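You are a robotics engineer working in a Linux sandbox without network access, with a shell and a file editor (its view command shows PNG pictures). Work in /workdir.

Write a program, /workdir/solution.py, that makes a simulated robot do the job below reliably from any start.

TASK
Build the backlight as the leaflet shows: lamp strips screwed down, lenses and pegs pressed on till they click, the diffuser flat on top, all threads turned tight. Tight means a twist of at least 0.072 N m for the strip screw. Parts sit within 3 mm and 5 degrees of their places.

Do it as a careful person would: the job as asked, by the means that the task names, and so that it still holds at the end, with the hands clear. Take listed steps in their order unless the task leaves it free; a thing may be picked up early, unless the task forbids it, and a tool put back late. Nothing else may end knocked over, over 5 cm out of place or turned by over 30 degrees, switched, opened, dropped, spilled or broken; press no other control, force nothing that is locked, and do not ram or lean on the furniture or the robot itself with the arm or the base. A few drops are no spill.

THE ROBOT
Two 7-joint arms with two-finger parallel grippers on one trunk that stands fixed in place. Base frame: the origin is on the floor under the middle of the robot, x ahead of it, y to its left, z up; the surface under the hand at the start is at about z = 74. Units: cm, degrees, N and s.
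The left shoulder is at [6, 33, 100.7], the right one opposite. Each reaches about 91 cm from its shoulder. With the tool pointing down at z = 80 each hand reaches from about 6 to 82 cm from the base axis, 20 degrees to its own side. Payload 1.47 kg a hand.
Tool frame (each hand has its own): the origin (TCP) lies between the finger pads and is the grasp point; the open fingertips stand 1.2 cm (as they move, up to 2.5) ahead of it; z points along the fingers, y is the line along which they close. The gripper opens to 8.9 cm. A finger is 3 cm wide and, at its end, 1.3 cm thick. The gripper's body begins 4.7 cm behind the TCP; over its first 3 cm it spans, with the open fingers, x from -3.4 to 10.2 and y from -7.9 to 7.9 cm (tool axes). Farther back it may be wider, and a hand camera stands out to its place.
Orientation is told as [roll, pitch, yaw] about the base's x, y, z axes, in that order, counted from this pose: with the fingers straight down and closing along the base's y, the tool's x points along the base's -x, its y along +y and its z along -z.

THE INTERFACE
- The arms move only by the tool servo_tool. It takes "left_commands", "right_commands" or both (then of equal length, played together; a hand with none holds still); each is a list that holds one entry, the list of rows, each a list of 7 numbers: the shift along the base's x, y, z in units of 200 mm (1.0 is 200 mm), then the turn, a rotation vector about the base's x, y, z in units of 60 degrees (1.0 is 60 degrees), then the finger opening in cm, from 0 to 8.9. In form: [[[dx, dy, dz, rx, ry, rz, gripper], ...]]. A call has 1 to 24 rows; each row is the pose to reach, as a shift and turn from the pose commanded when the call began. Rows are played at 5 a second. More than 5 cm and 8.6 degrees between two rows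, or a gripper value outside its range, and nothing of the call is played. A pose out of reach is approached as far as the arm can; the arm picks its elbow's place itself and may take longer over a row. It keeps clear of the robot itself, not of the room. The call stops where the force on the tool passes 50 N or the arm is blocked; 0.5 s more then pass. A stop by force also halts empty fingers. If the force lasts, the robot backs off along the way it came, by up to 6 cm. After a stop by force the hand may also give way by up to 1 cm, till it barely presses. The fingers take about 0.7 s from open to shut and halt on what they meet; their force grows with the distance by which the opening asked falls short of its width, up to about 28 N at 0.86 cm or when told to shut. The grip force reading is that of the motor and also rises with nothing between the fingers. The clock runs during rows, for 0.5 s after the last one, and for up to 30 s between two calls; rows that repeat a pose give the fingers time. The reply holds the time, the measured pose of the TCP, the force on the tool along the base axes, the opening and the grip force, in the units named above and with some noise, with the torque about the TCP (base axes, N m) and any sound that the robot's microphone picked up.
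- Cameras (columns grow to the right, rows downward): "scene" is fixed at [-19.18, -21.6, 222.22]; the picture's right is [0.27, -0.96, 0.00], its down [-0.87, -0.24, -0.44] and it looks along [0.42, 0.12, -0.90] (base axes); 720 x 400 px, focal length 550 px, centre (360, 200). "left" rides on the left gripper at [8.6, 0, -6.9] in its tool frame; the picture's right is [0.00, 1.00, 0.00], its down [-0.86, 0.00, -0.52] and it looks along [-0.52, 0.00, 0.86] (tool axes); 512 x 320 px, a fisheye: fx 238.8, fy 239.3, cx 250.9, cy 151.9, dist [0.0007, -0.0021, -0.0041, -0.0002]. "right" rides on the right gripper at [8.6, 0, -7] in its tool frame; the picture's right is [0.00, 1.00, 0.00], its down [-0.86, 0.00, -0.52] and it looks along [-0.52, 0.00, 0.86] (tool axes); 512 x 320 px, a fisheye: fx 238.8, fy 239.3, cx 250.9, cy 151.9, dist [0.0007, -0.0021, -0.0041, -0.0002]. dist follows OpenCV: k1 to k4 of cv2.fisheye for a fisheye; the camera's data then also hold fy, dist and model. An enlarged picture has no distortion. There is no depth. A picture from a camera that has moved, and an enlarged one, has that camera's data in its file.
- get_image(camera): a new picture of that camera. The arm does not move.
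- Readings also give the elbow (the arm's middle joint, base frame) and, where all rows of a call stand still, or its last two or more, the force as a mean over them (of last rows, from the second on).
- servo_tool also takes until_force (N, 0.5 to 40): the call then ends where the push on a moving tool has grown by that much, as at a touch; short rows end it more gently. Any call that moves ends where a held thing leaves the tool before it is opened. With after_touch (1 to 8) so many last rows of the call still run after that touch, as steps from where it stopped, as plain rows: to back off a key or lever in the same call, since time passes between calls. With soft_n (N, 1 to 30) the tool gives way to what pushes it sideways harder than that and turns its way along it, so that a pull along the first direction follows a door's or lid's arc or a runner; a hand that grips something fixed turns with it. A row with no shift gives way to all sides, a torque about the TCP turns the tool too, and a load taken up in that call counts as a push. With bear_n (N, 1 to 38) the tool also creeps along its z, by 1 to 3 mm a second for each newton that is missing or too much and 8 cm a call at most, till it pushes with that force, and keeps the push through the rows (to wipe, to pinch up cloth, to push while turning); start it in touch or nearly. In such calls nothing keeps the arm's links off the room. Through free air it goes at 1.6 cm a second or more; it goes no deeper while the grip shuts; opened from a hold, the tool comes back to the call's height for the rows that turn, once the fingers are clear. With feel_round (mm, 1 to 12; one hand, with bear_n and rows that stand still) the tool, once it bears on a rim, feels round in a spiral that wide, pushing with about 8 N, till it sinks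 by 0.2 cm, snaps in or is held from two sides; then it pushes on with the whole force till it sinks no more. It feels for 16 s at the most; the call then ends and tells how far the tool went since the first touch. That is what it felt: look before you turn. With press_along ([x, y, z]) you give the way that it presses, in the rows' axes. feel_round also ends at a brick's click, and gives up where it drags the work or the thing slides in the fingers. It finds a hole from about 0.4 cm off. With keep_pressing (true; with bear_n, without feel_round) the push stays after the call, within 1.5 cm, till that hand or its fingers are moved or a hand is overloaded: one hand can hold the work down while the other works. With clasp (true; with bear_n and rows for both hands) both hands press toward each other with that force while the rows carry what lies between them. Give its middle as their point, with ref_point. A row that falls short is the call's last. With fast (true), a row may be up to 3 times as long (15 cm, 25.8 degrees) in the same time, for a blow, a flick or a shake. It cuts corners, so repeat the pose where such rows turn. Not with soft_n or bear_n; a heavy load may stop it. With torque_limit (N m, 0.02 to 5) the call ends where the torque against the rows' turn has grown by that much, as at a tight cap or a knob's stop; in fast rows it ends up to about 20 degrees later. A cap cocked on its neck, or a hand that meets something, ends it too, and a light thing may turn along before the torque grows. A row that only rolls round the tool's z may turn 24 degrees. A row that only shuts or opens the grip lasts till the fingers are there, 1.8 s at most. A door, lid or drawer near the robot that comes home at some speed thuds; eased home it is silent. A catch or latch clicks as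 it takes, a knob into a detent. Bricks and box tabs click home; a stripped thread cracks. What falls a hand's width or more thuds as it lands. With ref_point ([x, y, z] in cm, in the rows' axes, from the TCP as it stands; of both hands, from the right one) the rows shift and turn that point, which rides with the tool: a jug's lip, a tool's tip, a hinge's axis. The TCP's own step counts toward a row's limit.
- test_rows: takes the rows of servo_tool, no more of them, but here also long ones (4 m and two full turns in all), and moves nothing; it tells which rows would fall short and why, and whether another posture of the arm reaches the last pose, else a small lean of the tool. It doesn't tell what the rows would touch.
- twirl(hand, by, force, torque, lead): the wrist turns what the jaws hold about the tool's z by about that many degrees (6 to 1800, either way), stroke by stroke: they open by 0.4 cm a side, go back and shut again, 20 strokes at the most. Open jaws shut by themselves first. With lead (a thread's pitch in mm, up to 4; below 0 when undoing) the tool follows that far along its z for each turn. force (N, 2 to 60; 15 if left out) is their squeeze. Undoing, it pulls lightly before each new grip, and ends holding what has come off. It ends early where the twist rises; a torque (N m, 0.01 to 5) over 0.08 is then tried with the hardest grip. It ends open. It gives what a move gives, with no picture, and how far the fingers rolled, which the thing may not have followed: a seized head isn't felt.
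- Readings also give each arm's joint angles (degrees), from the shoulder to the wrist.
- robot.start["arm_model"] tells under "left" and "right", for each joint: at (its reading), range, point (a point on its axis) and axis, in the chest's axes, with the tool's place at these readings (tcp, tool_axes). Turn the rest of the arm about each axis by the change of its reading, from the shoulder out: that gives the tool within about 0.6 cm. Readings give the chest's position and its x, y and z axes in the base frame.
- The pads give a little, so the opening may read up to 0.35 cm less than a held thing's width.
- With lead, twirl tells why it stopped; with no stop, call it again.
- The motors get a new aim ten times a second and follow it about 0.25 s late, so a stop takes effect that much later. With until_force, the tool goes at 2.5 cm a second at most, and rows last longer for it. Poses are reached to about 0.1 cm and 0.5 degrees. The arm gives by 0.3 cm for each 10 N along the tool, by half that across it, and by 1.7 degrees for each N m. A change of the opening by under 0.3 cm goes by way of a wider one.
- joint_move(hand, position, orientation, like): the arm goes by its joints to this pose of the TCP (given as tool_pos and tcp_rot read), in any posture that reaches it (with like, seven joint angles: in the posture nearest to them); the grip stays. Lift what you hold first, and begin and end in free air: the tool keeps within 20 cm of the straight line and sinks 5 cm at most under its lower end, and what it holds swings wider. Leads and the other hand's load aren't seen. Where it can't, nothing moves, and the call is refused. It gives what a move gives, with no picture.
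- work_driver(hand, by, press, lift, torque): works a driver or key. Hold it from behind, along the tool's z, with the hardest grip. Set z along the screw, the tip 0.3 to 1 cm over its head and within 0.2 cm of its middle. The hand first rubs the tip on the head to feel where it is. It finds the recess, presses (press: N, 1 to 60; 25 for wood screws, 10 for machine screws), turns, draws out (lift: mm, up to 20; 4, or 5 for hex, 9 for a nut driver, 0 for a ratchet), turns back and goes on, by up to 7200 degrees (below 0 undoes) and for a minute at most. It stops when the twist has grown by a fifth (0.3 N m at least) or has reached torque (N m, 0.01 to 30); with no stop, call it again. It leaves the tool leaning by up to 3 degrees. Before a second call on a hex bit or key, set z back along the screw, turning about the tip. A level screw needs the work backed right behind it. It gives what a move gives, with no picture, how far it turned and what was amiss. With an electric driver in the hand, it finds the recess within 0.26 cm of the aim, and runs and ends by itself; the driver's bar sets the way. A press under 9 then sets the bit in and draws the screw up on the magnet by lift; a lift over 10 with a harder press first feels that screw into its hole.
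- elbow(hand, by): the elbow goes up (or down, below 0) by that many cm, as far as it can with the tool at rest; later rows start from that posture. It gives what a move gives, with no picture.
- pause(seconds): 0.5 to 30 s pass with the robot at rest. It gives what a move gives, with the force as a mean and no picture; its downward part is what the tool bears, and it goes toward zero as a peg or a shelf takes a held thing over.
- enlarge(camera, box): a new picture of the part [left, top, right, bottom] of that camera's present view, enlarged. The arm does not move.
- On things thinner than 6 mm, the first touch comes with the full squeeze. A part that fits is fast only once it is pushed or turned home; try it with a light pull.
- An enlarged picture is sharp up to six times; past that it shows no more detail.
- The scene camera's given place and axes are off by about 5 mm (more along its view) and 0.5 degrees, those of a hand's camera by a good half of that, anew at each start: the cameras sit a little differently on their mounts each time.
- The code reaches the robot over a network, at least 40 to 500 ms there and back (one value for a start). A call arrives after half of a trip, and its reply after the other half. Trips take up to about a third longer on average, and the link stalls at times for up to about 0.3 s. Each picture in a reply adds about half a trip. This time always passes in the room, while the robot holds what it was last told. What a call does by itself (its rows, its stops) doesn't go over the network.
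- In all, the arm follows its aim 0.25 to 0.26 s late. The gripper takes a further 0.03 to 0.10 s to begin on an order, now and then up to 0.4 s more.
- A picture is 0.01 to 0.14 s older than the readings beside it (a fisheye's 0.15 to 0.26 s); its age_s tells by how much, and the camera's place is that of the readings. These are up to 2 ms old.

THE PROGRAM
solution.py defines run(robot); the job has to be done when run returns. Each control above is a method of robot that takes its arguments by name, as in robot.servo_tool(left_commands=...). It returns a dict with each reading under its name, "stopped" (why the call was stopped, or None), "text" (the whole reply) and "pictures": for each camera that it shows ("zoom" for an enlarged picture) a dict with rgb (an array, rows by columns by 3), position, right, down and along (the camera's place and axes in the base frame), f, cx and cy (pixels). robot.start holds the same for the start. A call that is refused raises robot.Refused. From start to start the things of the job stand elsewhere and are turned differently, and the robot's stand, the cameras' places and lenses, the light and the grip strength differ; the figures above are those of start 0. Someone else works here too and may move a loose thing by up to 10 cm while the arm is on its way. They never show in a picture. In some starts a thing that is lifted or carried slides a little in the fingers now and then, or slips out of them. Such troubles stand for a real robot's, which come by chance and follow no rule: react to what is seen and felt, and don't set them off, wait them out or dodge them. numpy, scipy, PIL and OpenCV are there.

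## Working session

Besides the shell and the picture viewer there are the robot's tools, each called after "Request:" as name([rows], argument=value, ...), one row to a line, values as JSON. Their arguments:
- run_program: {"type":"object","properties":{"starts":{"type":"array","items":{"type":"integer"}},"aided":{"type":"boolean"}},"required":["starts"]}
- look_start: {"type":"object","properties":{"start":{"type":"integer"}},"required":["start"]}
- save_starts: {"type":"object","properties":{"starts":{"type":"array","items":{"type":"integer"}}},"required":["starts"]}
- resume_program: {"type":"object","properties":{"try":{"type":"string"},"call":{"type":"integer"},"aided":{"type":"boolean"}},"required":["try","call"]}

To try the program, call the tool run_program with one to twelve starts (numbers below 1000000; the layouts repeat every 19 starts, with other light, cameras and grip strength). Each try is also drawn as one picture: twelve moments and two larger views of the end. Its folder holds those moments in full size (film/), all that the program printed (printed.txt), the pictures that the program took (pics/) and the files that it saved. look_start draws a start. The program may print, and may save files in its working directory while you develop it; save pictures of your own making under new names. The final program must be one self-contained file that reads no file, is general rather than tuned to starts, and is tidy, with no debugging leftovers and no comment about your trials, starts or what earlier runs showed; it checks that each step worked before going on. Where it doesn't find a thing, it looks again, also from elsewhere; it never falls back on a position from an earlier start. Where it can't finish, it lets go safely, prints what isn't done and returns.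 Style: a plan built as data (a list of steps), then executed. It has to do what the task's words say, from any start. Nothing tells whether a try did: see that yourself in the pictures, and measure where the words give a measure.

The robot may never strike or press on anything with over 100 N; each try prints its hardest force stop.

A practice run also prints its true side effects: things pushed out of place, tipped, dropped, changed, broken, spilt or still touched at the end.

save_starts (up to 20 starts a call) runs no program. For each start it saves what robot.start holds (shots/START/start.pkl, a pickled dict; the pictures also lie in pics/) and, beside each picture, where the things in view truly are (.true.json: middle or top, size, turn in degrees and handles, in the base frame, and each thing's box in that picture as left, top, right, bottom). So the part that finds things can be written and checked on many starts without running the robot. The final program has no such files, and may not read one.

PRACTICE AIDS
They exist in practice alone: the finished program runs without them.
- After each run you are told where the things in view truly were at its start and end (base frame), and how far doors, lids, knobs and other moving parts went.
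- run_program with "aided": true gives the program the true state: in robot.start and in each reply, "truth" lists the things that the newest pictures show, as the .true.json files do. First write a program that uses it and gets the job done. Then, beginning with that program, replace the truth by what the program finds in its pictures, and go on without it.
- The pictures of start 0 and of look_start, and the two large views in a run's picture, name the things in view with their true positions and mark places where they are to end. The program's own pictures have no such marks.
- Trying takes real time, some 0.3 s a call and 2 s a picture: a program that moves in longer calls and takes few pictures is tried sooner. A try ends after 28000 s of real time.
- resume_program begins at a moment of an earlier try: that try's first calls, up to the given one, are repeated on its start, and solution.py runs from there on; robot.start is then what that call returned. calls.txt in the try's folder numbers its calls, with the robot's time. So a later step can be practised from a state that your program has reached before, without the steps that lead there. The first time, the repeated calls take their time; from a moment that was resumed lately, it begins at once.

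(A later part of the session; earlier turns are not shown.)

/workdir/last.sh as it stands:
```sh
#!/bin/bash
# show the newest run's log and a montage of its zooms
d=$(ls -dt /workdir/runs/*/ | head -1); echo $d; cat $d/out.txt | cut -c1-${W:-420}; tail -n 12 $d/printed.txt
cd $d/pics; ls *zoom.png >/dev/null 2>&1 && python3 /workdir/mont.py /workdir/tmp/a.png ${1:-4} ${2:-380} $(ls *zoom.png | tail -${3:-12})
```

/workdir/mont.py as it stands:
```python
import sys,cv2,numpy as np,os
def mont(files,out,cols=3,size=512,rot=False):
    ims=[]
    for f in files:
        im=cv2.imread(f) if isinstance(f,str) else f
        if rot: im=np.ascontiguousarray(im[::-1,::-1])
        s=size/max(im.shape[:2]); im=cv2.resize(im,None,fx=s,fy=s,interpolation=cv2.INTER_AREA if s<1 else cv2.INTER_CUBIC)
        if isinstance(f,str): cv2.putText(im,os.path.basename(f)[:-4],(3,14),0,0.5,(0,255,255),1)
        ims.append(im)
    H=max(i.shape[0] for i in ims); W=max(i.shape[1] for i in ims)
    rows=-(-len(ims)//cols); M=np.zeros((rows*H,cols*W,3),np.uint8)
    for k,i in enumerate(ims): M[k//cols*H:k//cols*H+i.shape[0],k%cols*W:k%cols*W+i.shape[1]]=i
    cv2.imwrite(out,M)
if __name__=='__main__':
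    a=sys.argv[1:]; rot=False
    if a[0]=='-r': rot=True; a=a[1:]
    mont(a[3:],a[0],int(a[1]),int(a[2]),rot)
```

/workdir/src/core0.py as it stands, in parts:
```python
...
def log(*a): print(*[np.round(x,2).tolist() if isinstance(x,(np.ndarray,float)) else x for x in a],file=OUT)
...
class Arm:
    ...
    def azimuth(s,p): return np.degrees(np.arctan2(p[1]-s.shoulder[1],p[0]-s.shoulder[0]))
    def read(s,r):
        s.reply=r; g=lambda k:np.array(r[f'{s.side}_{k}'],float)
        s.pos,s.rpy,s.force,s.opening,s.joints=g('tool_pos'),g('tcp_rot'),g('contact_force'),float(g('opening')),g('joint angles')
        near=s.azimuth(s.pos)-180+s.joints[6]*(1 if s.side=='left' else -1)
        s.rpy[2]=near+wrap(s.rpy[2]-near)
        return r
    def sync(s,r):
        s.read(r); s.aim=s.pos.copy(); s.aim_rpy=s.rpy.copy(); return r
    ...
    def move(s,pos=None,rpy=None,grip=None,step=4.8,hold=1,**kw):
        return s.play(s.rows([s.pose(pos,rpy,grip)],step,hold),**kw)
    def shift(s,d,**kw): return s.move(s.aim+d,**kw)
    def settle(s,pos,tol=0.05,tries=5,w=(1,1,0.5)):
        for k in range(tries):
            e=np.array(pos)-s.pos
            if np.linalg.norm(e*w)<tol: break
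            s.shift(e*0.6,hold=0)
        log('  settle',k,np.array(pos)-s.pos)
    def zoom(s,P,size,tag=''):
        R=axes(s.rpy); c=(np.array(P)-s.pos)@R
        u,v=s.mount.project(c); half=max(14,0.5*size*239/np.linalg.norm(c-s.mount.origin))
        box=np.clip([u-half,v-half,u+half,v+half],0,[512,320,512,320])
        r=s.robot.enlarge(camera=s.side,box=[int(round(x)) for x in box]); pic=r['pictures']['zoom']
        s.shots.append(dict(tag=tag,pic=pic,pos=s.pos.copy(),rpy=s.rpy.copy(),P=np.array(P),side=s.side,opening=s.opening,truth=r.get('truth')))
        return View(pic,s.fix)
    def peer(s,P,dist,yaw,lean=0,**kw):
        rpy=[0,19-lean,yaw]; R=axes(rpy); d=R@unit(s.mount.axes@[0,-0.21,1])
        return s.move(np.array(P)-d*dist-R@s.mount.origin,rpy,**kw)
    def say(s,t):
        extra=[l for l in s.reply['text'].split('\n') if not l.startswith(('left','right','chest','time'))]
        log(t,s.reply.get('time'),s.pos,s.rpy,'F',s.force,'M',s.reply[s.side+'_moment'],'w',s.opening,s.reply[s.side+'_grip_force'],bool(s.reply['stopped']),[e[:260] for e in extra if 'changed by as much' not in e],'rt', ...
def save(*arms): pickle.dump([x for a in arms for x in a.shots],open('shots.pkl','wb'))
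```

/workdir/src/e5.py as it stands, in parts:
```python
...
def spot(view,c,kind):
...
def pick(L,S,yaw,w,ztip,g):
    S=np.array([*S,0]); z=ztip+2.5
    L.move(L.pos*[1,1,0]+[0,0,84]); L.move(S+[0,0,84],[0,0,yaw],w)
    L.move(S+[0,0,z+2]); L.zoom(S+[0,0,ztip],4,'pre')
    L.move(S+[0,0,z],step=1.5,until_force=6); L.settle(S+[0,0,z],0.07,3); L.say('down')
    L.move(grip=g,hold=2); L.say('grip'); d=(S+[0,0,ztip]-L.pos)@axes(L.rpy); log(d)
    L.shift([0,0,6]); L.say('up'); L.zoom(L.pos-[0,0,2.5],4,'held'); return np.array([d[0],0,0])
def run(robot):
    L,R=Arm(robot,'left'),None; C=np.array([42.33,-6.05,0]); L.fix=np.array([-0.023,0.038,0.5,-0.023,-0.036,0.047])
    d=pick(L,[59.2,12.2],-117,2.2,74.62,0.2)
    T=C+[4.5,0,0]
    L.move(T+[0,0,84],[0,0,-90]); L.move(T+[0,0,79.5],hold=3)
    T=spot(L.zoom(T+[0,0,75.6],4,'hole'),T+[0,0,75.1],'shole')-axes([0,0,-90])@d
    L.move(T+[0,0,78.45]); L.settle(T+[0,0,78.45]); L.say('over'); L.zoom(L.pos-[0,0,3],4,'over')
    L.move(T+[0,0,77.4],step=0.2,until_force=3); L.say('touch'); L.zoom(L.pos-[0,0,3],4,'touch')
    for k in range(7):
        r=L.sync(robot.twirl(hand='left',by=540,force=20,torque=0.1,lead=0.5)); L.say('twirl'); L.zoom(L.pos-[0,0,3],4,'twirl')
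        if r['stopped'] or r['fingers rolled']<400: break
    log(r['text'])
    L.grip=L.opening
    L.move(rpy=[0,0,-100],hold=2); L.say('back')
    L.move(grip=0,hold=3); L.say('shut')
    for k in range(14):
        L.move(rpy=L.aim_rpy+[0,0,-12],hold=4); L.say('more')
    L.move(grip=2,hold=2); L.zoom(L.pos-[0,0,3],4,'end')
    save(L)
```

```bash
cd /workdir && ./last.sh 4 400 16
```

```text
/workdir/runs/013_start4/
  settle 2 [-0.05, 0.01, 0.03]
down 66.0 [59.25, 12.19, 77.09] [-0.1, -0.2, -117.1] F [0.9, -0.4, 0.6] M [0.01, -0.01, 0.01] w 2.2 0.0 False [] rt 25.57
grip 67.8 [59.25, 12.17, 77.09] [-0.1, -0.2, -117.1] F [-0.2, -0.2, -0.5] M [0.01, 0.0, -0.03] w 0.85 21.3 False [] rt 29.44
[0.01, -0.05, 2.47]
up 69.4 [59.09, 12.25, 83.24] [-0.1, -0.2, -117.1] F [-0.4, 0.1, -0.3] M [0.02, 0.03, -0.02] w 0.85 21.3 False [] rt 33.35
shole 46.72 -6.01 0.5
  settle 3 [0.04, 0.02, -0.02]
over 79.1 [46.68, -6.04, 78.47] [0.0, -0.3, -90.1] F [-0.2, -0.1, 0.3] M [-0.01, -0.02, -0.02] w 0.85 22.2 False [] rt 57.34
touch 81.4 [46.71, -6.05, 78.15] [-0.1, -0.3, -90.1] F [0.5, 0.6, 0.2] M [0.01, 0.01, 0.02] w 0.85 21.9 True [] rt 64.27
twirl 117.8 [46.73, -5.97, 78.05] [-0.4, -0.3, -406.7] F [0.9, 0.0, 0.1] M [-0.01, -0.02, -0.01] w 1.49 0.1 False ['fingers rolled: 540.0', 'strokes: 5'] rt 135.04
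twirl 155.5 [46.69, -5.93, 77.96] [-0.4, -0.5, -406.8] F [-0.1, 0.2, 0.6] M [-0.02, 0.08, 0.02] w 1.49 0.1 False ['fingers rolled: 540.0', 'strokes: 4'] rt 219.89
twirl 192.0 [46.61, -5.97, 77.8] [-0.4, -0.5, -407.2] F [0.6, -0.4, -0.5] M [0.01, 0.0, 0.03] w 1.49 0.1 False ['fingers rolled: 540.0', 'strokes: 4'] rt 310.76
twirl 229.4 [46.52, -5.68, 77.79] [-0.8, 0.1, -407.6] F [0.5, 0.8, -0.2] M [0.03, 0.0, 0.01] w 1.49 0.1 False ['fingers rolled: 540.0', 'strokes: 4'] rt 410.45
twirl 232.4 [46.57, -5.61, 77.97] [-0.8, -0.2, -407.6] F [0.2, 0.6, 0.8] M [0.02, 0.01, -0.01] w 0.0 22.7 True ['fingers rolled: 0.0', 'strokes: 0', 'stopped: the grip shut on nothing'] rt 420.93
time: 232.4
left_tool_pos: [46.57, -5.61, 77.97]
left_tcp_rot: [-0.8, -0.2, -47.6]
left_contact_force: [0.2, 0.6, 0.8]
left_mean force: [-0.25, -0.1, 2.55]
left_moment: [0.02, 0.01, -0.01]
left_opening: 0.0
left_grip_force: 22.7
left_joint angles: [1.6, 43.8, 48.4, 104.5, -40.6, 50.9, -158.5]
left_elbow: [29.03, 28.5, 119.37]
right_tool_pos: [34.8, -50.34, 100.22]
right_tcp_rot: [0.1, 0.1, -89.8]
right_contact_force: [0.1, 0.0, -0.9]
right_mean force: [-0.13, 0.1, -0.09]
right_moment: [-0.01, 0.01, -0.01]
right_opening: 8.88
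right_grip_force: 0.0
right_joint angles: [-7.5, -29.4, -19.8, 136.9, -10.0, 71.2, -111.8]
right_elbow: [-4.3, -33.26, 128.56]
chest position: [0.01, -0.01, 100.67]
chest axes: [[1.0, 0.0, 0.0], [0.0, 1.0, 0.0], [0.0, 0.0, 1.0]]
fingers rolled: 0.0
strokes: 0
stopped: the grip shut on nothing
back 242.7 [46.56, -5.56, 78.03] [0.0, 0.2, -99.8] F [-0.3, -0.5, -0.4] M [-0.02, 0.03, -0.01] w 0.0 23.0 False [] rt 447.02
shut 244.5 [46.57, -5.56, 78.03] [0.0, 0.2, -99.8] F [-0.2, -0.7, -0.1] M [0.06, -0.01, 0.0] w 0.0 22.8 False [] rt 451.54
more 246.6 [46.57, -5.56, 77.98] [-0.1, 0.2, -111.8] F [-0.3, 0.2, 0.3] M [0.0, -0.02, -0.02] w 0.0 23.0 False [] rt 455.54
more 248.7 [46.55, -5.64, 77.97] [-0.1, 0.2, -123.9] F [-0.2, 0.0, 0.2] M [0.02, 0.01, -0.01] w 0.0 22.8 False [] rt 460.32
more 250.8 [46.56, -5.71, 77.97] [-0.1, 0.3, -135.9] F [0.4, 0.7, -0.6] M [0.03, 0.0, -0.02] w 0.0 22.9 False [] rt 465.03
more 252.9 [46.59, -5.64, 77.99] [-0.1, 0.3, -147.7] F [-0.2, -0.2, -0.6] M [-0.01, -0.05, 0.02] w 0.0 22.9 False [] rt 469.52
more 255.1 [46.56, -5.59, 77.98] [-0.1, 0.4, -160.0] F [-0.5, -0.1, 0.7] M [0.0, -0.03, 0.01] w 0.0 22.7 False [] rt 473.85
more 257.1 [46.58, -5.61, 78.0] [0.0, 0.0, -172.0] F [-0.2, 0.6, -0.5] M [0.0, -0.05, 0.0] w 0.0 22.5 False [] rt 478.48
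more 259.2 [46.55, -5.65, 78.03] [0.0, 0.0, -183.9] F [-0.7, 0.0, -0.1] M [-0.01, 0.0, 0.03] w 0.0 22.7 False [] rt 482.85
more 261.4 [46.5, -5.65, 77.99] [0.0, 0.1, -196.0] F [0.9, -0.5, -0.3] M [0.04, 0.01, 0.01] w 0.0 23.1 False [] rt 487.63
more 263.5 [46.53, -5.62, 77.99] [-0.1, 0.2, -207.9] F [1.4, 0.2, -0.3] M [0.02, 0.02, 0.02] w 0.0 22.5 False [] rt 491.59
more 265.6 [46.53, -5.65, 77.97] [-0.1, 0.2, -219.7] F [0.3, 0.0, 1.1] M [-0.02, -0.05, 0.03] w 0.0 22.3 False [] rt 496.95
more 267.7 [46.51, -5.61, 77.97] [-0.1, 0.2, -231.9] F [0.2, 0.7, 0.4] M [-0.01, -0.01, 0.02] w 0.0 23.0 False [] rt 503.89
more 269.8 [46.53, -5.6, 77.97] [-0.2, 0.2, -243.8] F [0.7, 0.4, 1.7] M [0.02, -0.02, 0.01] w 0.0 22.2 False [] rt 509.86
more 271.9 [46.55, -5.66, 77.97] [0.1, -0.1, -255.8] F [0.2, -0.1, 0.3] M [0.01, 0.0, 0.02] w 0.0 22.9 False [] rt 516.9
more 274.1 [46.53, -5.6, 77.98] [0.1, -0.1, -267.9] F [0.6, 0.0, -0.8] M [0.04, 0.01, 0.02] w 0.0 22.5 False [] rt 522.63
```

View /workdir/tmp/a.png

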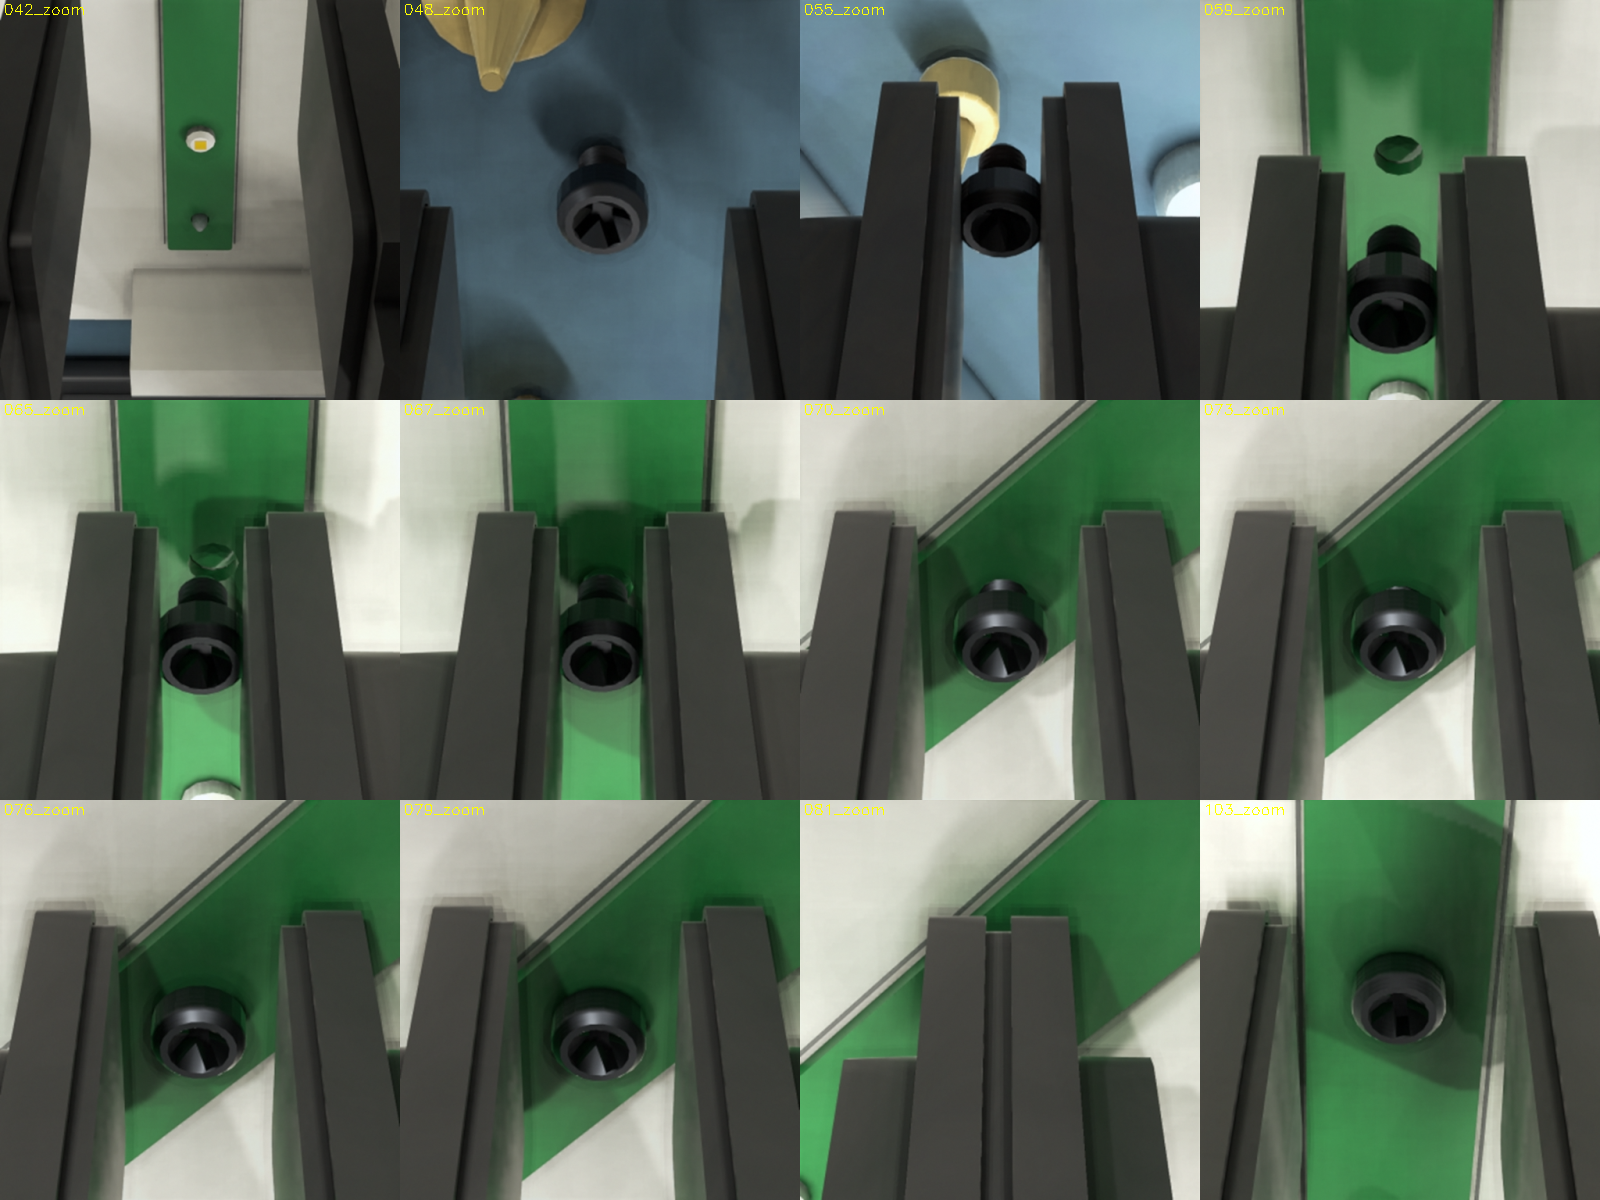

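```bash
cd /workdir && cat > vlib.py <<'EOF'
import pickle,numpy as np,cv2
from scipy.spatial.transform import Rotation
from scipy.optimize import least_squares,minimize
from scipy.ndimage import map_coordinates
DOWN=np.diag([-1.,1.,-1.]); UP=np.array([0,0,1.])
def axes(rpy): return Rotation.from_euler('xyz',rpy,degrees=True).as_matrix()@DOWN
def unit(v): return v/np.linalg.norm(v,axis=-1,keepdims=True)
class View:
    def __init__(s,pic,fix=np.zeros(6)):
        s.pic=pic; s.rgb=pic.get('rgb'); C=np.c_[pic['right'],pic['down'],pic['along']]
        s.origin=pic['position']+C@fix[:3]; s.axes=C@Rotation.from_rotvec(fix[3:],degrees=True).as_matrix(); s._g={}
    def project(s,P):
        x,y,z=np.moveaxis((np.asarray(P)-s.origin)@s.axes,-1,0); p=s.pic
        if p.get('model')=='fisheye':
            r=np.hypot(x,y)+1e-9; t=np.arctan2(r,z); k=t*np.polyval([*p['dist'][::-1],1],t*t)/r
            return np.stack([p['cx']+p['f']*k*x,p['cy']+p['fy']*k*y],-1)
        return np.stack([p['cx']+p['f']*x/z,p['cy']+p['f']*y/z],-1)
    def ray(s,uv):
        uv=np.asarray(uv,float); p=s.pic
        return unit(np.stack([(uv[...,0]-p['cx'])/p['f'],(uv[...,1]-p['cy'])/p['f'],np.ones(uv.shape[:-1])],-1))@s.axes.T
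    def onz(s,uv,z):
        d=s.ray(uv); return s.origin+d*((z-s.origin[2])/d[...,2])[...,None]
    def grad(s,sig):
        if sig not in s._g:
            f=cv2.GaussianBlur(np.log(s.rgb.astype(np.float32)+20),(0,0),sig)
            s._g[sig]=[cv2.Sobel(f,-1,1,0)*sig*2.5/8,cv2.Sobel(f,-1,0,1)*sig*2.5/8]
        return s._g[sig]
def sample(im,uv):
    sh=uv.shape[:-1]; uv=uv.reshape(-1,uv.shape[-2],2).astype(np.float32)
    return cv2.remap(im,uv[...,0],uv[...,1],cv2.INTER_LINEAR).reshape(*sh,-1)
def contour(view,prof,base,axis=UP,n=48,creases=True):
    """3D offsets of the visible edges of a body of revolution, and their tangents"""
    r,h=np.array(prof,float).T; c=view.origin-base
    e1=unit(c-axis*(c@axis)); e2=np.cross(axis,e1); cr,ch=c@e1,c@axis
    t=np.arange(n)*2*np.pi/n; rad=np.outer(np.cos(t),e1)+np.outer(np.sin(t),e2); tan=np.cross(axis,rad)
    dr,dh=np.diff(r),np.diff(h)
    k=(dh*r[:-1]+dr*(ch-h[:-1]))
    front=np.outer(dh*cr,np.cos(t))>k[:,None]
    P=[];T=[]
    for i in range(1,len(r)-1):
        m=(front[i-1]|front[i]) if creases else front[i-1]^front[i]
        m&=np.arange(n)%max(1,round(r.max()/r[i]))==0
        P.append(rad[m]*r[i]+axis*h[i]); T.append(tan[m])
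    for i in np.flatnonzero(abs(k)<abs(dh*cr)):
        ca=k[i]/(dh[i]*cr); m=max(1,round(np.hypot(dr[i],dh[i])*n/(2*np.pi*r.max()))); f=(np.arange(m)+0.5)/m
        for sg in(-1,1):
            d=e1*ca+e2*sg*np.sqrt(1-ca*ca)
            P.append(np.outer(r[i]+f*dr[i],d)+np.outer(h[i]+f*dh[i],axis)); T.append(np.tile(unit(d*dr[i]+axis*dh[i]),(m,1)))
    P=np.concatenate(P);T=np.concatenate(T)
    Q=P+unit(c-P)*np.linspace(0.03,3,60)[:,None,None]; qh=Q@axis; qr=np.linalg.norm(Q-qh[...,None]*axis,axis=-1)
    seen=~(qr<np.interp(qh,h+np.arange(len(h))*1e-6,r,0,0)-0.02).any(0)
    return P[seen],T[seen]
def draw(view,P,im=None,col=(255,0,0)):
    im=(255*(view.rgb/255)**0.7).astype(np.uint8) if im is None else im
    for u,v in view.project(P): cv2.circle(im,(int(u*16),int(v*16)),16,col,-1,cv2.LINE_AA,4)
    return im
def response(view,P,T,sig):
    uv=view.project(P); d=unit(view.project(P+T*0.01)-uv); gx,gy=view.grad(sig)
    return np.linalg.norm(sample(gx,uv)*d[...,1:]-sample(gy,uv)*d[...,:1],axis=-1)
EOF
cat > tmp/m1.py <<'EOF'
import sys; sys.path.insert(0,'/workdir')
from vlib import *; from mont import mont
fix=np.array([-0.023,0.038,0.5,-0.023,-0.036,0.047])
A=pickle.load(open('runs/012_start4/shots.pkl','rb')); B=pickle.load(open('runs/013_start4/shots.pkl','rb'))
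print([s['tag'] for s in A],[s['tag'] for s in B])
def fitprof(shots,mk,p0,bases,fixed):
    vs=[View(s['pic'],fix) for s in shots]; n=len(p0)
    x=np.r_[p0,np.ravel(bases)]
    for sig in(5,2.5,1.2):
        def cost(x):
            c=0
            for v,b in zip(vs,x[n:].reshape(-1,3)):
                P,T=contour(v,mk(x[:n]),b); c-=np.sqrt(response(v,b+P,T,sig)+.02).mean()
            return c+sum(50*(x[i]-v)**2 for i,v in fixed)
        for rep in range(2):
            x=minimize(cost,x,method='Nelder-Mead',options=dict(initial_simplex=np.vstack([x,x+np.eye(len(x))*0.012*sig]),maxfev=900,xatol=1e-3,fatol=1e-4)).x
    print(x[:n].round(3),x[n:].reshape(-1,3).round(3))
    return [draw(v,b+contour(v,mk(x[:n]),b)[0])[...,::-1] for v,b in zip(vs,x[n:].reshape(-1,3))]
ims=[]
lens=lambda p:[(0,0),(p[0],0),(p[0],p[1]),(p[2],p[3]),(0,p[3])]
ims+=fitprof([A[1]],lens,[.9,.65,.75,.9],[35.8,27.7,74.4],[(6,74.4)])
peg=lambda p:[(0,0),(.25,0),(.25,.55),(p[0],.55),(p[0],p[1]),(p[2],p[1]),(p[3],p[4]),(0,p[4])]
ims+=fitprof([A[7]],peg,[.65,1.5,.3,.08,2.8],[30.4,16.8,74.4],[(7,74.4)])
scr=lambda p:[(0,0),(p[0],0),(p[0],p[1]),(p[2],p[1]),(p[2],p[3]),(p[4],p[5]),(0,p[5])]
ims+=fitprof([B[0]],scr,[.25,.65,.45,1.0,.38,1.1],[59.2,12.2,74.0],[(8,74.0)])
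mont(ims,'tmp/a.png',3,512)
EOF
python3 tmp/m1.py
```

```text
['twirl', 'pre', 'held', 'led', 'over', 'pressed', 'lens', 'pre', 'held', 'hole', 'over', 'pressed', 'peg'] ['pre', 'held', 'hole', 'over', 'touch', 'twirl', 'twirl', 'twirl', 'twirl', 'twirl', 'end']
[0.881 0.682 0.745 0.853] [[35.765 27.756 74.404]]
[0.648 1.466 0.29  0.072 2.748] [[30.346 16.787 74.4  ]]
[0.25  0.739 0.44  1.049 0.44  1.05 ] [[59.187 12.203 74.003]]
```

View /workdir/tmp/a.png

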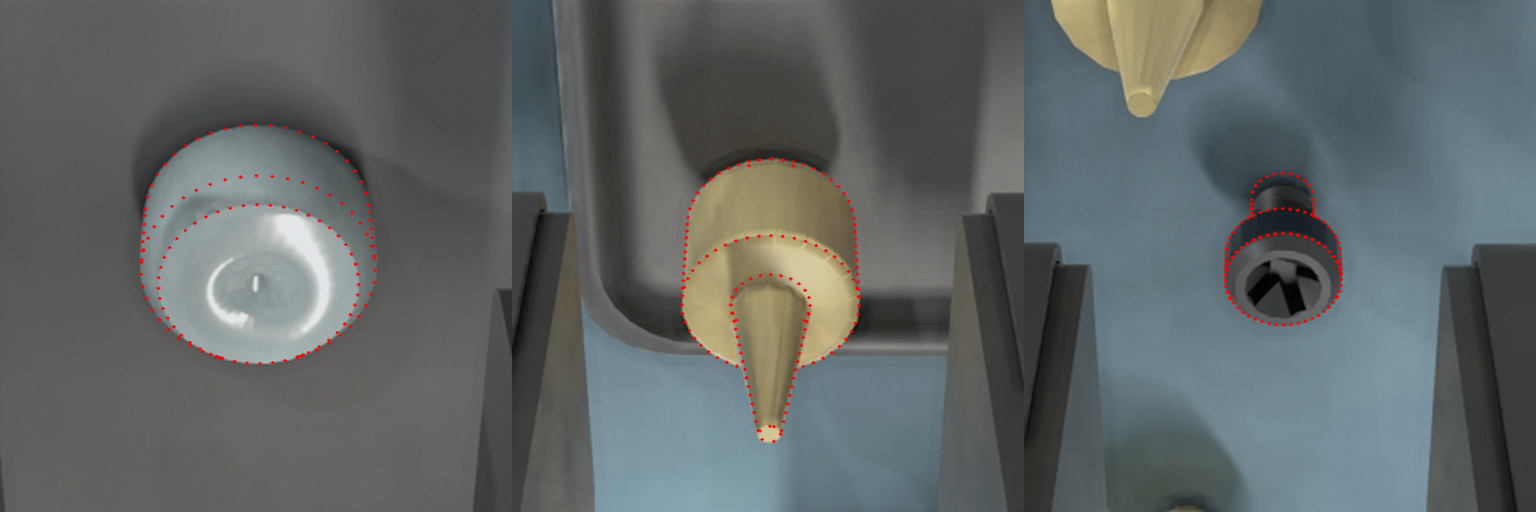

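```bash
cd /workdir && python3 - <<'EOF'
s=open('src/e5.py').read()
s=s[:s.index('def run(robot):')]
s+='''def tr(L,tag):
    L.zoom(L.pos-[0,0,3],3.5,tag)
    t=L.shots[-1]['truth']; log('   ',[{k:v for k,v in x.items() if k not in('box','size','name')} for x in t if 'screw' in x['name'] and 'driver' not in x['name']])
def insert(L,T,d,yaw):
    L.move(T+[0,0,84],[0,0,yaw]); L.move(T+[0,0,79.5],hold=3)
    T=spot(L.zoom(T+[0,0,75.6],4,'hole'),T+[0,0,75.1],'shole')-axes([0,0,yaw])@d
    L.move(T+[0,0,78.45]); L.settle(T+[0,0,78.45]); L.say('over')
    L.move(T+[0,0,77.4],step=0.2,until_force=3); L.say('touch'); tr(L,'touch')
def run(robot):
    L,R=Arm(robot,'left'),Arm(robot,'right'); C=np.array([42.33,-6.05,0]); L.fix=np.array([-0.023,0.038,0.5,-0.023,-0.036,0.047]); R.fix=np.array([-0.214,-0.38,0.18,0.09,-0.093,0.499])
    d=pick(L,[59.2,12.2],-117,2.2,74.62,0.2)
    L.move([42,8,92],[0,0,-180],hold=2)
    R.peer([42,8,89],14,-90,lean=0) if False else None
    insert(L,C+[4.5,0,0],d,-90)
    r=L.sync(robot.twirl(hand='left',by=1080,force=20,torque=0.1,lead=0.8)); L.say('twirl'); tr(L,'twirl'); L.grip=L.opening
    L.shift([0,0,-0.7],step=0.2,until_force=2); L.say('strip'); L.shift([0,0,0.04]); L.say('up')
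    for k in range(4):
        r=L.sync(robot.twirl(hand='left',by=400,force=20,torque=0.1,lead=0.1)); L.say('twirl'); tr(L,'twirl')
        if r['stopped']: break
    L.grip=L.opening
    L.move(rpy=[0,0,-250],hold=2); L.say('back')
    L.move(grip=0,hold=3); L.say('shut')
    for k in range(6):
        L.move(rpy=L.aim_rpy+[0,0,-15],hold=0); L.say('more')
        if k%2: tr(L,'more')
    L.move(grip=2,hold=2)
    d=pick(L,[64.7,24.6],-117,2.2,75.4,0.2)
    insert(L,C+[-4.5,0,0],d,-90)
    az=L.azimuth(L.pos); P=L.pos.copy()
    for k in range(7):
        end=az-335; turn=L.aim_rpy[2]-end; n=int(np.ceil(turn/23.5)); Z=max(P[2]-turn/360*0.08,77.66)
        rows=[[*(np.array([P[0]-L.aim[0],P[1]-L.aim[1],Z-L.aim[2]])*(i+1)/n/20),0,0,-turn*(i+1)/n/60,0] for i in range(n)]; P[2]=Z
        r=L.sync(robot.servo_tool(left_commands=[rows],torque_limit=0.08)); L.say('stroke'); tr(L,'stroke')
        if r['stopped']: break
        turn=310; n=14
        rows=[[0,0,0,0,0,0,1.6]]+[[0,0,0,0,0,turn*(i+1)/n/60,1.6] for i in range(n)]; rows+=[rows[-1],rows[-1][:6]+[0]]
        r=L.sync(robot.servo_tool(left_commands=[rows])); L.say('back')
    save(L)
'''
open('src/e6.py','w').write(s)
EOF
cat src/core0.py src/e6.py > solution.py
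```

```text
(no output)
```

Request:
resume_program(try="runs/008_start4", call=32, aided=true)

```text
start 4: the program ran to its end; ended at 385 s after 82 calls; force stops 0; side effects: bl screw1 is still touched; picture: runs/014_start4/film.png
truly, at the start (base frame, cm): backlight pan middle [42.3, -6.0, 76.0], turned -90.0 degrees; diffuser plate middle [45.0, -39.0, 77.1], turned -180.0 degrees; lamp strip middle [44.8, 35.7, 76.1], turned 0.0 degrees; lamp strip middle [44.8, 32.3, 76.1], turned 0.0 degrees; lamp lens middle [57.6, 30.3, 74.8], turned 156.0 degrees; lamp lens middle [27.9, 3.4, 74.4], turned 29.0 degrees; lamp lens middle [43.6, 23.0, 74.8], turned 2.0 degrees; lamp lens middle [35.8, 27.7, 74.8], turned 19.0 degrees; lamp lens middle [59.5, 5.4, 74.4], turned -29.0 degrees; lamp lens middle [43.8, 27.1, 74.8], turned 162.0 degrees; lamp lens middle [40.3, 23.5, 74.8], turned 90.0 degrees; lamp lens middle [41.2, 40.8, 74.4], turned -108.0 degrees; support peg middle [60.0, 15.4, 76.2], turned -9.0 degrees; support peg middle [62.8, 29.3, 75.4], turned 51.0 degrees; support peg middle [30.4, 16.8, 75.8], turned 127.0 degrees; support peg middle [56.9, 9.4, 75.4], turned 91.0 degrees
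truly, at the end (base frame, cm): backlight pan middle [42.2, -5.7, 76.0], turned -90.0 degrees; diffuser plate middle [45.0, -39.0, 77.1], turned -180.0 degrees; lamp strip middle [37.7, -5.7, 75.4], turned -90.0 degrees; lamp strip middle [46.7, -5.7, 75.4], turned -90.0 degrees; strip screw middle [37.7, -5.7, 74.9], turned 40.0 degrees; lamp lens middle [27.9, 3.4, 74.4], turned 29.0 degrees; lamp lens middle [43.6, 23.0, 74.8], turned 2.0 degrees; lamp lens middle [35.8, 27.7, 74.8], turned 19.0 degrees; lamp lens middle [59.5, 5.4, 74.4], turned -29.0 degrees; lamp lens middle [43.8, 27.1, 74.8], turned 162.0 degrees; support peg middle [60.0, 15.4, 76.2], turned -9.0 degrees; support peg middle [56.9, 9.4, 75.4], turned 91.0 degrees; cross screwdriver middle [44.8, 18.3, 75.9], turned 0.0 degrees; yellow screen cloth middle [40.1, -64.9, 75.9]; orange plug middle [67.8, 8.4, 74.8], turned -90.0 degrees; lamp parts tray middle [44.8, 26.5, 74.8], turned -90.0 degrees
```

```bash
cd /workdir && ./last.sh 6 260 24
```

```text
/workdir/runs/014_start4/
  settle 1 [0.0, 0.03, 0.0]
down 65.5 [59.2, 12.17, 77.12] [0.0, -0.1, -117.2] F [-0.6, 0.7, 0.7] M [-0.01, 0.02, -0.03] w 2.2 0.0 False [] rt 24.96
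grip 67.3 [59.21, 12.18, 77.13] [0.0, -0.1, -117.2] F [0.9, -0.3, 0.6] M [-0.01, 0.01, 0.04] w 0.86 22.2 False [] rt 28.97
[0.02, -0.02, 2.51]
up 68.8 [59.1, 12.01, 83.05] [0.1, -0.1, -117.2] F [-0.5, -0.8, 0.1] M [0.01, 0.01, 0.0] w 0.86 21.8 False [] rt 32.95
shole 46.77 -5.99 0.51
  settle 4 [0.03, 0.01, 0.06]
over 83.8 [46.74, -6.02, 78.39] [0.2, -0.3, -90.2] F [-0.3, -0.1, 0.2] M [-0.01, 0.0, -0.01] w 0.86 21.5 False [] rt 69.34
touch 85.3 [46.77, -5.94, 77.97] [0.1, -0.2, -90.2] F [1.5, 0.4, -3.7] M [0.04, -0.03, 0.02] w 0.86 21.5 True [] rt 74.07
    [{'centre': [46.8, -6.2, 75.7], 'yaw': 26.0, 'tilt': 0, 'foot_top_z': [75.1, 76.2]}, {'centre': [64.7, 24.6, 75.3], 'yaw': -156.0, 'tilt': 0, 'foot_top_z': [74.8, 75.9]}]
twirl 148.6 [46.82, -5.9, 77.97] [-0.2, 0.8, -290.2] F [-0.2, 1.3, -0.3] M [-0.03, 0.0, 0.01] w 1.5 0.2 False ['fingers rolled: 910.0', 'strokes: 7'] rt 209.79
    [{'centre': [46.8, -5.9, 75.3], 'yaw': -130.0, 'tilt': 0, 'foot_top_z': [74.7, 75.8]}, {'centre': [64.7, 24.6, 75.3], 'yaw': -156.0, 'tilt': 0, 'foot_top_z': [74.8, 75.9]}]
strip 151.2 [46.87, -5.92, 77.64] [-0.1, 0.8, -290.2] F [0.3, -0.3, 1.0] M [-0.01, 0.01, -0.03] w 1.5 0.1 True [] rt 215.95
up 152.6 [46.87, -5.91, 77.65] [-0.2, 0.8, -290.2] F [0.8, 0.4, 0.0] M [-0.01, 0.01, 0.01] w 1.5 0.0 False [] rt 219.03
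twirl 181.2 [46.8, -5.91, 77.73] [-0.8, 0.8, -330.4] F [0.4, 0.3, 0.3] M [0.0, 0.02, 0.03] w 1.55 0.0 False ['fingers rolled: 400.0', 'strokes: 4'] rt 285.89
    [{'centre': [46.9, -5.9, 75.2], 'yaw': -170.0, 'tilt': 0, 'foot_top_z': [74.6, 75.7]}, {'centre': [64.7, 24.6, 75.3], 'yaw': -156.0, 'tilt': 0, 'foot_top_z': [74.8, 75.9]}]
twirl 208.9 [46.87, -5.86, 77.68] [-1.1, -0.2, -370.7] F [1.0, 0.6, 0.0] M [0.01, 0.03, 0.02] w 1.45 0.0 False ['fingers rolled: 400.0', 'strokes: 3'] rt 358.48
    [{'centre': [46.8, -5.9, 75.1], 'yaw': 148.0, 'tilt': 0, 'foot_top_z': [74.5, 75.6]}, {'centre': [64.7, 24.6, 75.3], 'yaw': -156.0, 'tilt': 0, 'foot_top_z': [74.8, 75.9]}]
twirl 235.6 [46.85, -5.8, 77.65] [-0.9, -0.5, -410.8] F [0.5, 0.6, 0.3] M [0.02, -0.03, 0.01] w 1.45 0.3 False ['fingers rolled: 400.0', 'strokes: 3'] rt 437.09
    [{'centre': [46.8, -5.8, 75.0], 'yaw': 106.0, 'tilt': 0, 'foot_top_z': [74.4, 75.5]}, {'centre': [64.7, 24.6, 75.3], 'yaw': -156.0, 'tilt': 0, 'foot_top_z': [74.8, 75.9]}]
twirl 280.9 [46.82, -5.73, 77.67] [0.6, 0.8, -248.6] F [-0.3, -0.1, 0.0] M [0.02, 0.0, 0.0] w 1.45 0.0 True ['fingers rolled: 360.0', 'strokes: 5', 'stopped: the twist at the wrist rose to the torque asked for'] rt 536.68
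    [{'centre': [46.8, -5.8, 74.9], 'yaw': -117.0, 'tilt': 0, 'foot_top_z': [74.4, 75.5]}, {'centre': [64.7, 24.6, 75.3], 'yaw': -156.0, 'tilt': 0, 'foot_top_z': [74.8, 75.9]}]
back 283.1 [46.85, -5.67, 77.69] [-0.1, 0.0, -250.1] F [-0.4, 0.9, 0.3] M [0.03, -0.01, 0.0] w 1.45 0.0 False [] rt 541.62
shut 285.1 [46.81, -5.68, 77.69] [0.0, 0.0, -250.1] F [-1.1, -1.1, -0.8] M [-0.01, -0.03, 0.0] w 0.87 27.9 False [] rt 544.22
more 286.4 [46.84, -5.67, 77.69] [-0.1, 0.0, -265.0] F [0.8, 1.1, 0.9] M [0.07, -0.04, 0.02] w 0.87 27.5 False [] rt 547.27
more 287.8 [46.84, -5.72, 77.69] [-0.1, -0.2, -280.1] F [1.2, 0.7, -0.4] M [0.03, 0.01, 0.04] w 0.87 27.4 False [] rt 550.32
    [{'centre': [46.8, -5.8, 74.9], 'yaw': -117.0, 'tilt': 0, 'foot_top_z': [74.4, 75.5]}, {'centre': [64.7, 24.6, 75.3], 'yaw': -156.0, 'tilt': 0, 'foot_top_z': [74.8, 75.9]}]
more 289.8 [46.84, -5.72, 77.66] [-0.1, -0.3, -294.9] F [0.8, 0.5, 1.0] M [0.02, -0.03, 0.0] w 0.87 27.9 False [] rt 556.59
more 291.1 [46.82, -5.76, 77.66] [-0.2, 0.0, -309.9] F [-0.3, 0.8, 0.7] M [0.09, 0.01, -0.03] w 0.87 27.8 False [] rt 559.61
    [{'centre': [46.8, -5.8, 74.9], 'yaw': -117.0, 'tilt': 0, 'foot_top_z': [74.4, 75.5]}, {'centre': [64.7, 24.6, 75.3], 'yaw': -156.0, 'tilt': 0, 'foot_top_z': [74.8, 75.9]}]
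more 293.1 [46.83, -5.78, 77.66] [0.2, 0.2, -324.9] F [0.2, -0.7, -0.1] M [0.0, -0.08, 0.01] w 0.87 27.6 False [] rt 565.49
more 294.3 [46.9, -5.76, 77.65] [-0.2, 0.2, -339.9] F [0.9, -2.0, -0.1] M [-0.02, -0.06, 0.08] w 0.87 27.8 False [] rt 569.3
    [{'centre': [46.8, -5.8, 74.9], 'yaw': -118.0, 'tilt': 0, 'foot_top_z': [74.4, 75.5]}, {'centre': [64.7, 24.6, 75.3], 'yaw': -156.0, 'tilt': 0, 'foot_top_z': [74.8, 75.9]}]
  settle 1 [-0.04, -0.04, 0.01]
down 310.6 [64.74, 24.64, 77.89] [-0.1, -0.1, -117.2] F [-0.1, 0.1, 0.3] M [0.0, 0.0, 0.01] w 2.15 0.0 False [] rt 597.77
grip 312.6 [64.73, 24.62, 77.89] [-0.1, -0.1, -117.2] F [0.0, -0.6, 1.1] M [-0.01, 0.01, 0.0] w 0.89 21.5 False [] rt 600.58
[-0.03, -0.01, 2.49]
up 314.0 [64.78, 24.92, 83.86] [0.0, 0.0, -117.2] F [0.0, 0.3, 0.0] M [0.01, 0.03, -0.02] w 0.89 22.2 False [] rt 603.55
shole 37.77 -5.82 0.51
  settle 0 [0.02, 0.02, -0.07]
over 321.4 [37.75, -5.81, 78.52] [0.1, 0.0, -90.0] F [-0.2, 0.6, -0.7] M [0.01, 0.0, 0.0] w 0.89 22.1 False [] rt 621.37
touch 323.4 [37.76, -5.75, 77.92] [0.1, 0.0, -90.0] F [-0.4, -1.4, -0.3] M [-0.06, -0.01, -0.01] w 0.89 20.7 True [] rt 625.74
    [{'centre': [37.7, -5.8, 75.4], 'yaw': -128.0, 'tilt': 0, 'foot_top_z': [74.8, 75.9]}]
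stroke 327.5 [37.75, -5.77, 77.88] [0.3, -0.1, -386.2] F [-2.8, 2.2, 3.8] M [0.02, 0.03, 0.0] w 0.89 21.7 False [] rt 639.07
    [{'centre': [37.7, -5.8, 75.3], 'yaw': -53.0, 'tilt': 0, 'foot_top_z': [74.8, 75.9]}]
back 333.5 [37.74, -5.77, 77.78] [0.0, 0.3, -75.5] F [1.3, 0.2, -1.0] M [0.01, -0.03, 0.02] w 0.89 28.3 False [] rt 650.87
stroke 337.4 [37.77, -5.72, 77.71] [0.0, 0.1, -386.0] F [-1.9, 0.3, -0.5] M [0.0, 0.05, -0.01] w 0.89 27.9 False [] rt 664.27
    [{'centre': [37.8, -5.7, 75.3], 'yaw': -6.0, 'tilt': 0, 'foot_top_z': [74.7, 75.8]}]
back 343.1 [37.8, -5.78, 77.83] [0.1, 0.0, -75.9] F [0.6, -1.2, 0.0] M [0.05, 0.0, 0.02] w 0.89 28.2 False [] rt 674.67
stroke 346.9 [37.72, -5.81, 77.76] [0.0, -0.3, -385.7] F [-1.5, -2.5, 1.3] M [0.0, 0.04, 0.02] w 0.89 28.1 False [] rt 683.98
    [{'centre': [37.7, -5.8, 75.2], 'yaw': 42.0, 'tilt': 0, 'foot_top_z': [74.6, 75.7]}]
back 352.7 [37.74, -5.8, 77.71] [0.0, 0.1, -75.6] F [-1.5, 0.5, 1.1] M [-0.03, 0.01, 0.0] w 0.89 28.1 False [] rt 693.15
stroke 356.6 [37.74, -5.67, 77.67] [-0.1, 0.2, -386.0] F [-0.2, -1.1, -0.1] M [0.02, 0.05, -0.01] w 0.89 27.8 False [] rt 702.52
    [{'centre': [37.7, -5.7, 75.1], 'yaw': 90.0, 'tilt': 0, 'foot_top_z': [74.6, 75.7]}]
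back 362.4 [37.74, -5.67, 77.64] [-0.1, 0.1, -75.6] F [-1.3, -0.6, -0.1] M [-0.01, 0.04, 0.01] w 0.89 28.0 False [] rt 714.13
stroke 366.1 [37.79, -5.82, 77.61] [0.1, -0.1, -386.0] F [0.7, 1.0, -0.7] M [0.02, 0.02, 0.01] w 0.89 28.0 False [] rt 724.95
    [{'centre': [37.8, -5.8, 75.0], 'yaw': 139.0, 'tilt': 0, 'foot_top_z': [74.5, 75.6]}]
back 371.9 [37.75, -5.81, 77.75] [0.0, 0.1, -75.6] F [0.1, 0.4, 0.2] M [0.0, -0.03, 0.03] w 0.89 28.0 False [] rt 734.5
stroke 375.6 [37.72, -5.67, 77.69] [-0.1, -0.2, -386.2] F [-1.0, -1.6, 2.0] M [-0.02, 0.03, 0.0] w 0.89 28.1 False [] rt 745.94
    [{'centre': [37.7, -5.7, 75.0], 'yaw': -173.0, 'tilt': 0, 'foot_top_z': [74.4, 75.5]}]
back 381.3 [37.77, -5.69, 77.61] [0.0, 0.2, -75.7] F [0.3, -0.2, 0.3] M [0.01, -0.03, 0.02] w 0.89 27.6 False [] rt 762.05
stroke 384.7 [37.75, -5.79, 77.62] [-0.2, 0.1, -260.8] F [-0.7, 1.2, 0.0] M [0.08, 0.01, 0.0] w 0.89 27.8 True ['stopped in row 9 (left hand): the torque grew by the amount asked; the commanded pose is now the measured one'] rt 772.83
    [{'centre': [37.7, -5.7, 74.9], 'yaw': 40.0, 'tilt': 0, 'foot_top_z': [74.4, 75.5]}]
```

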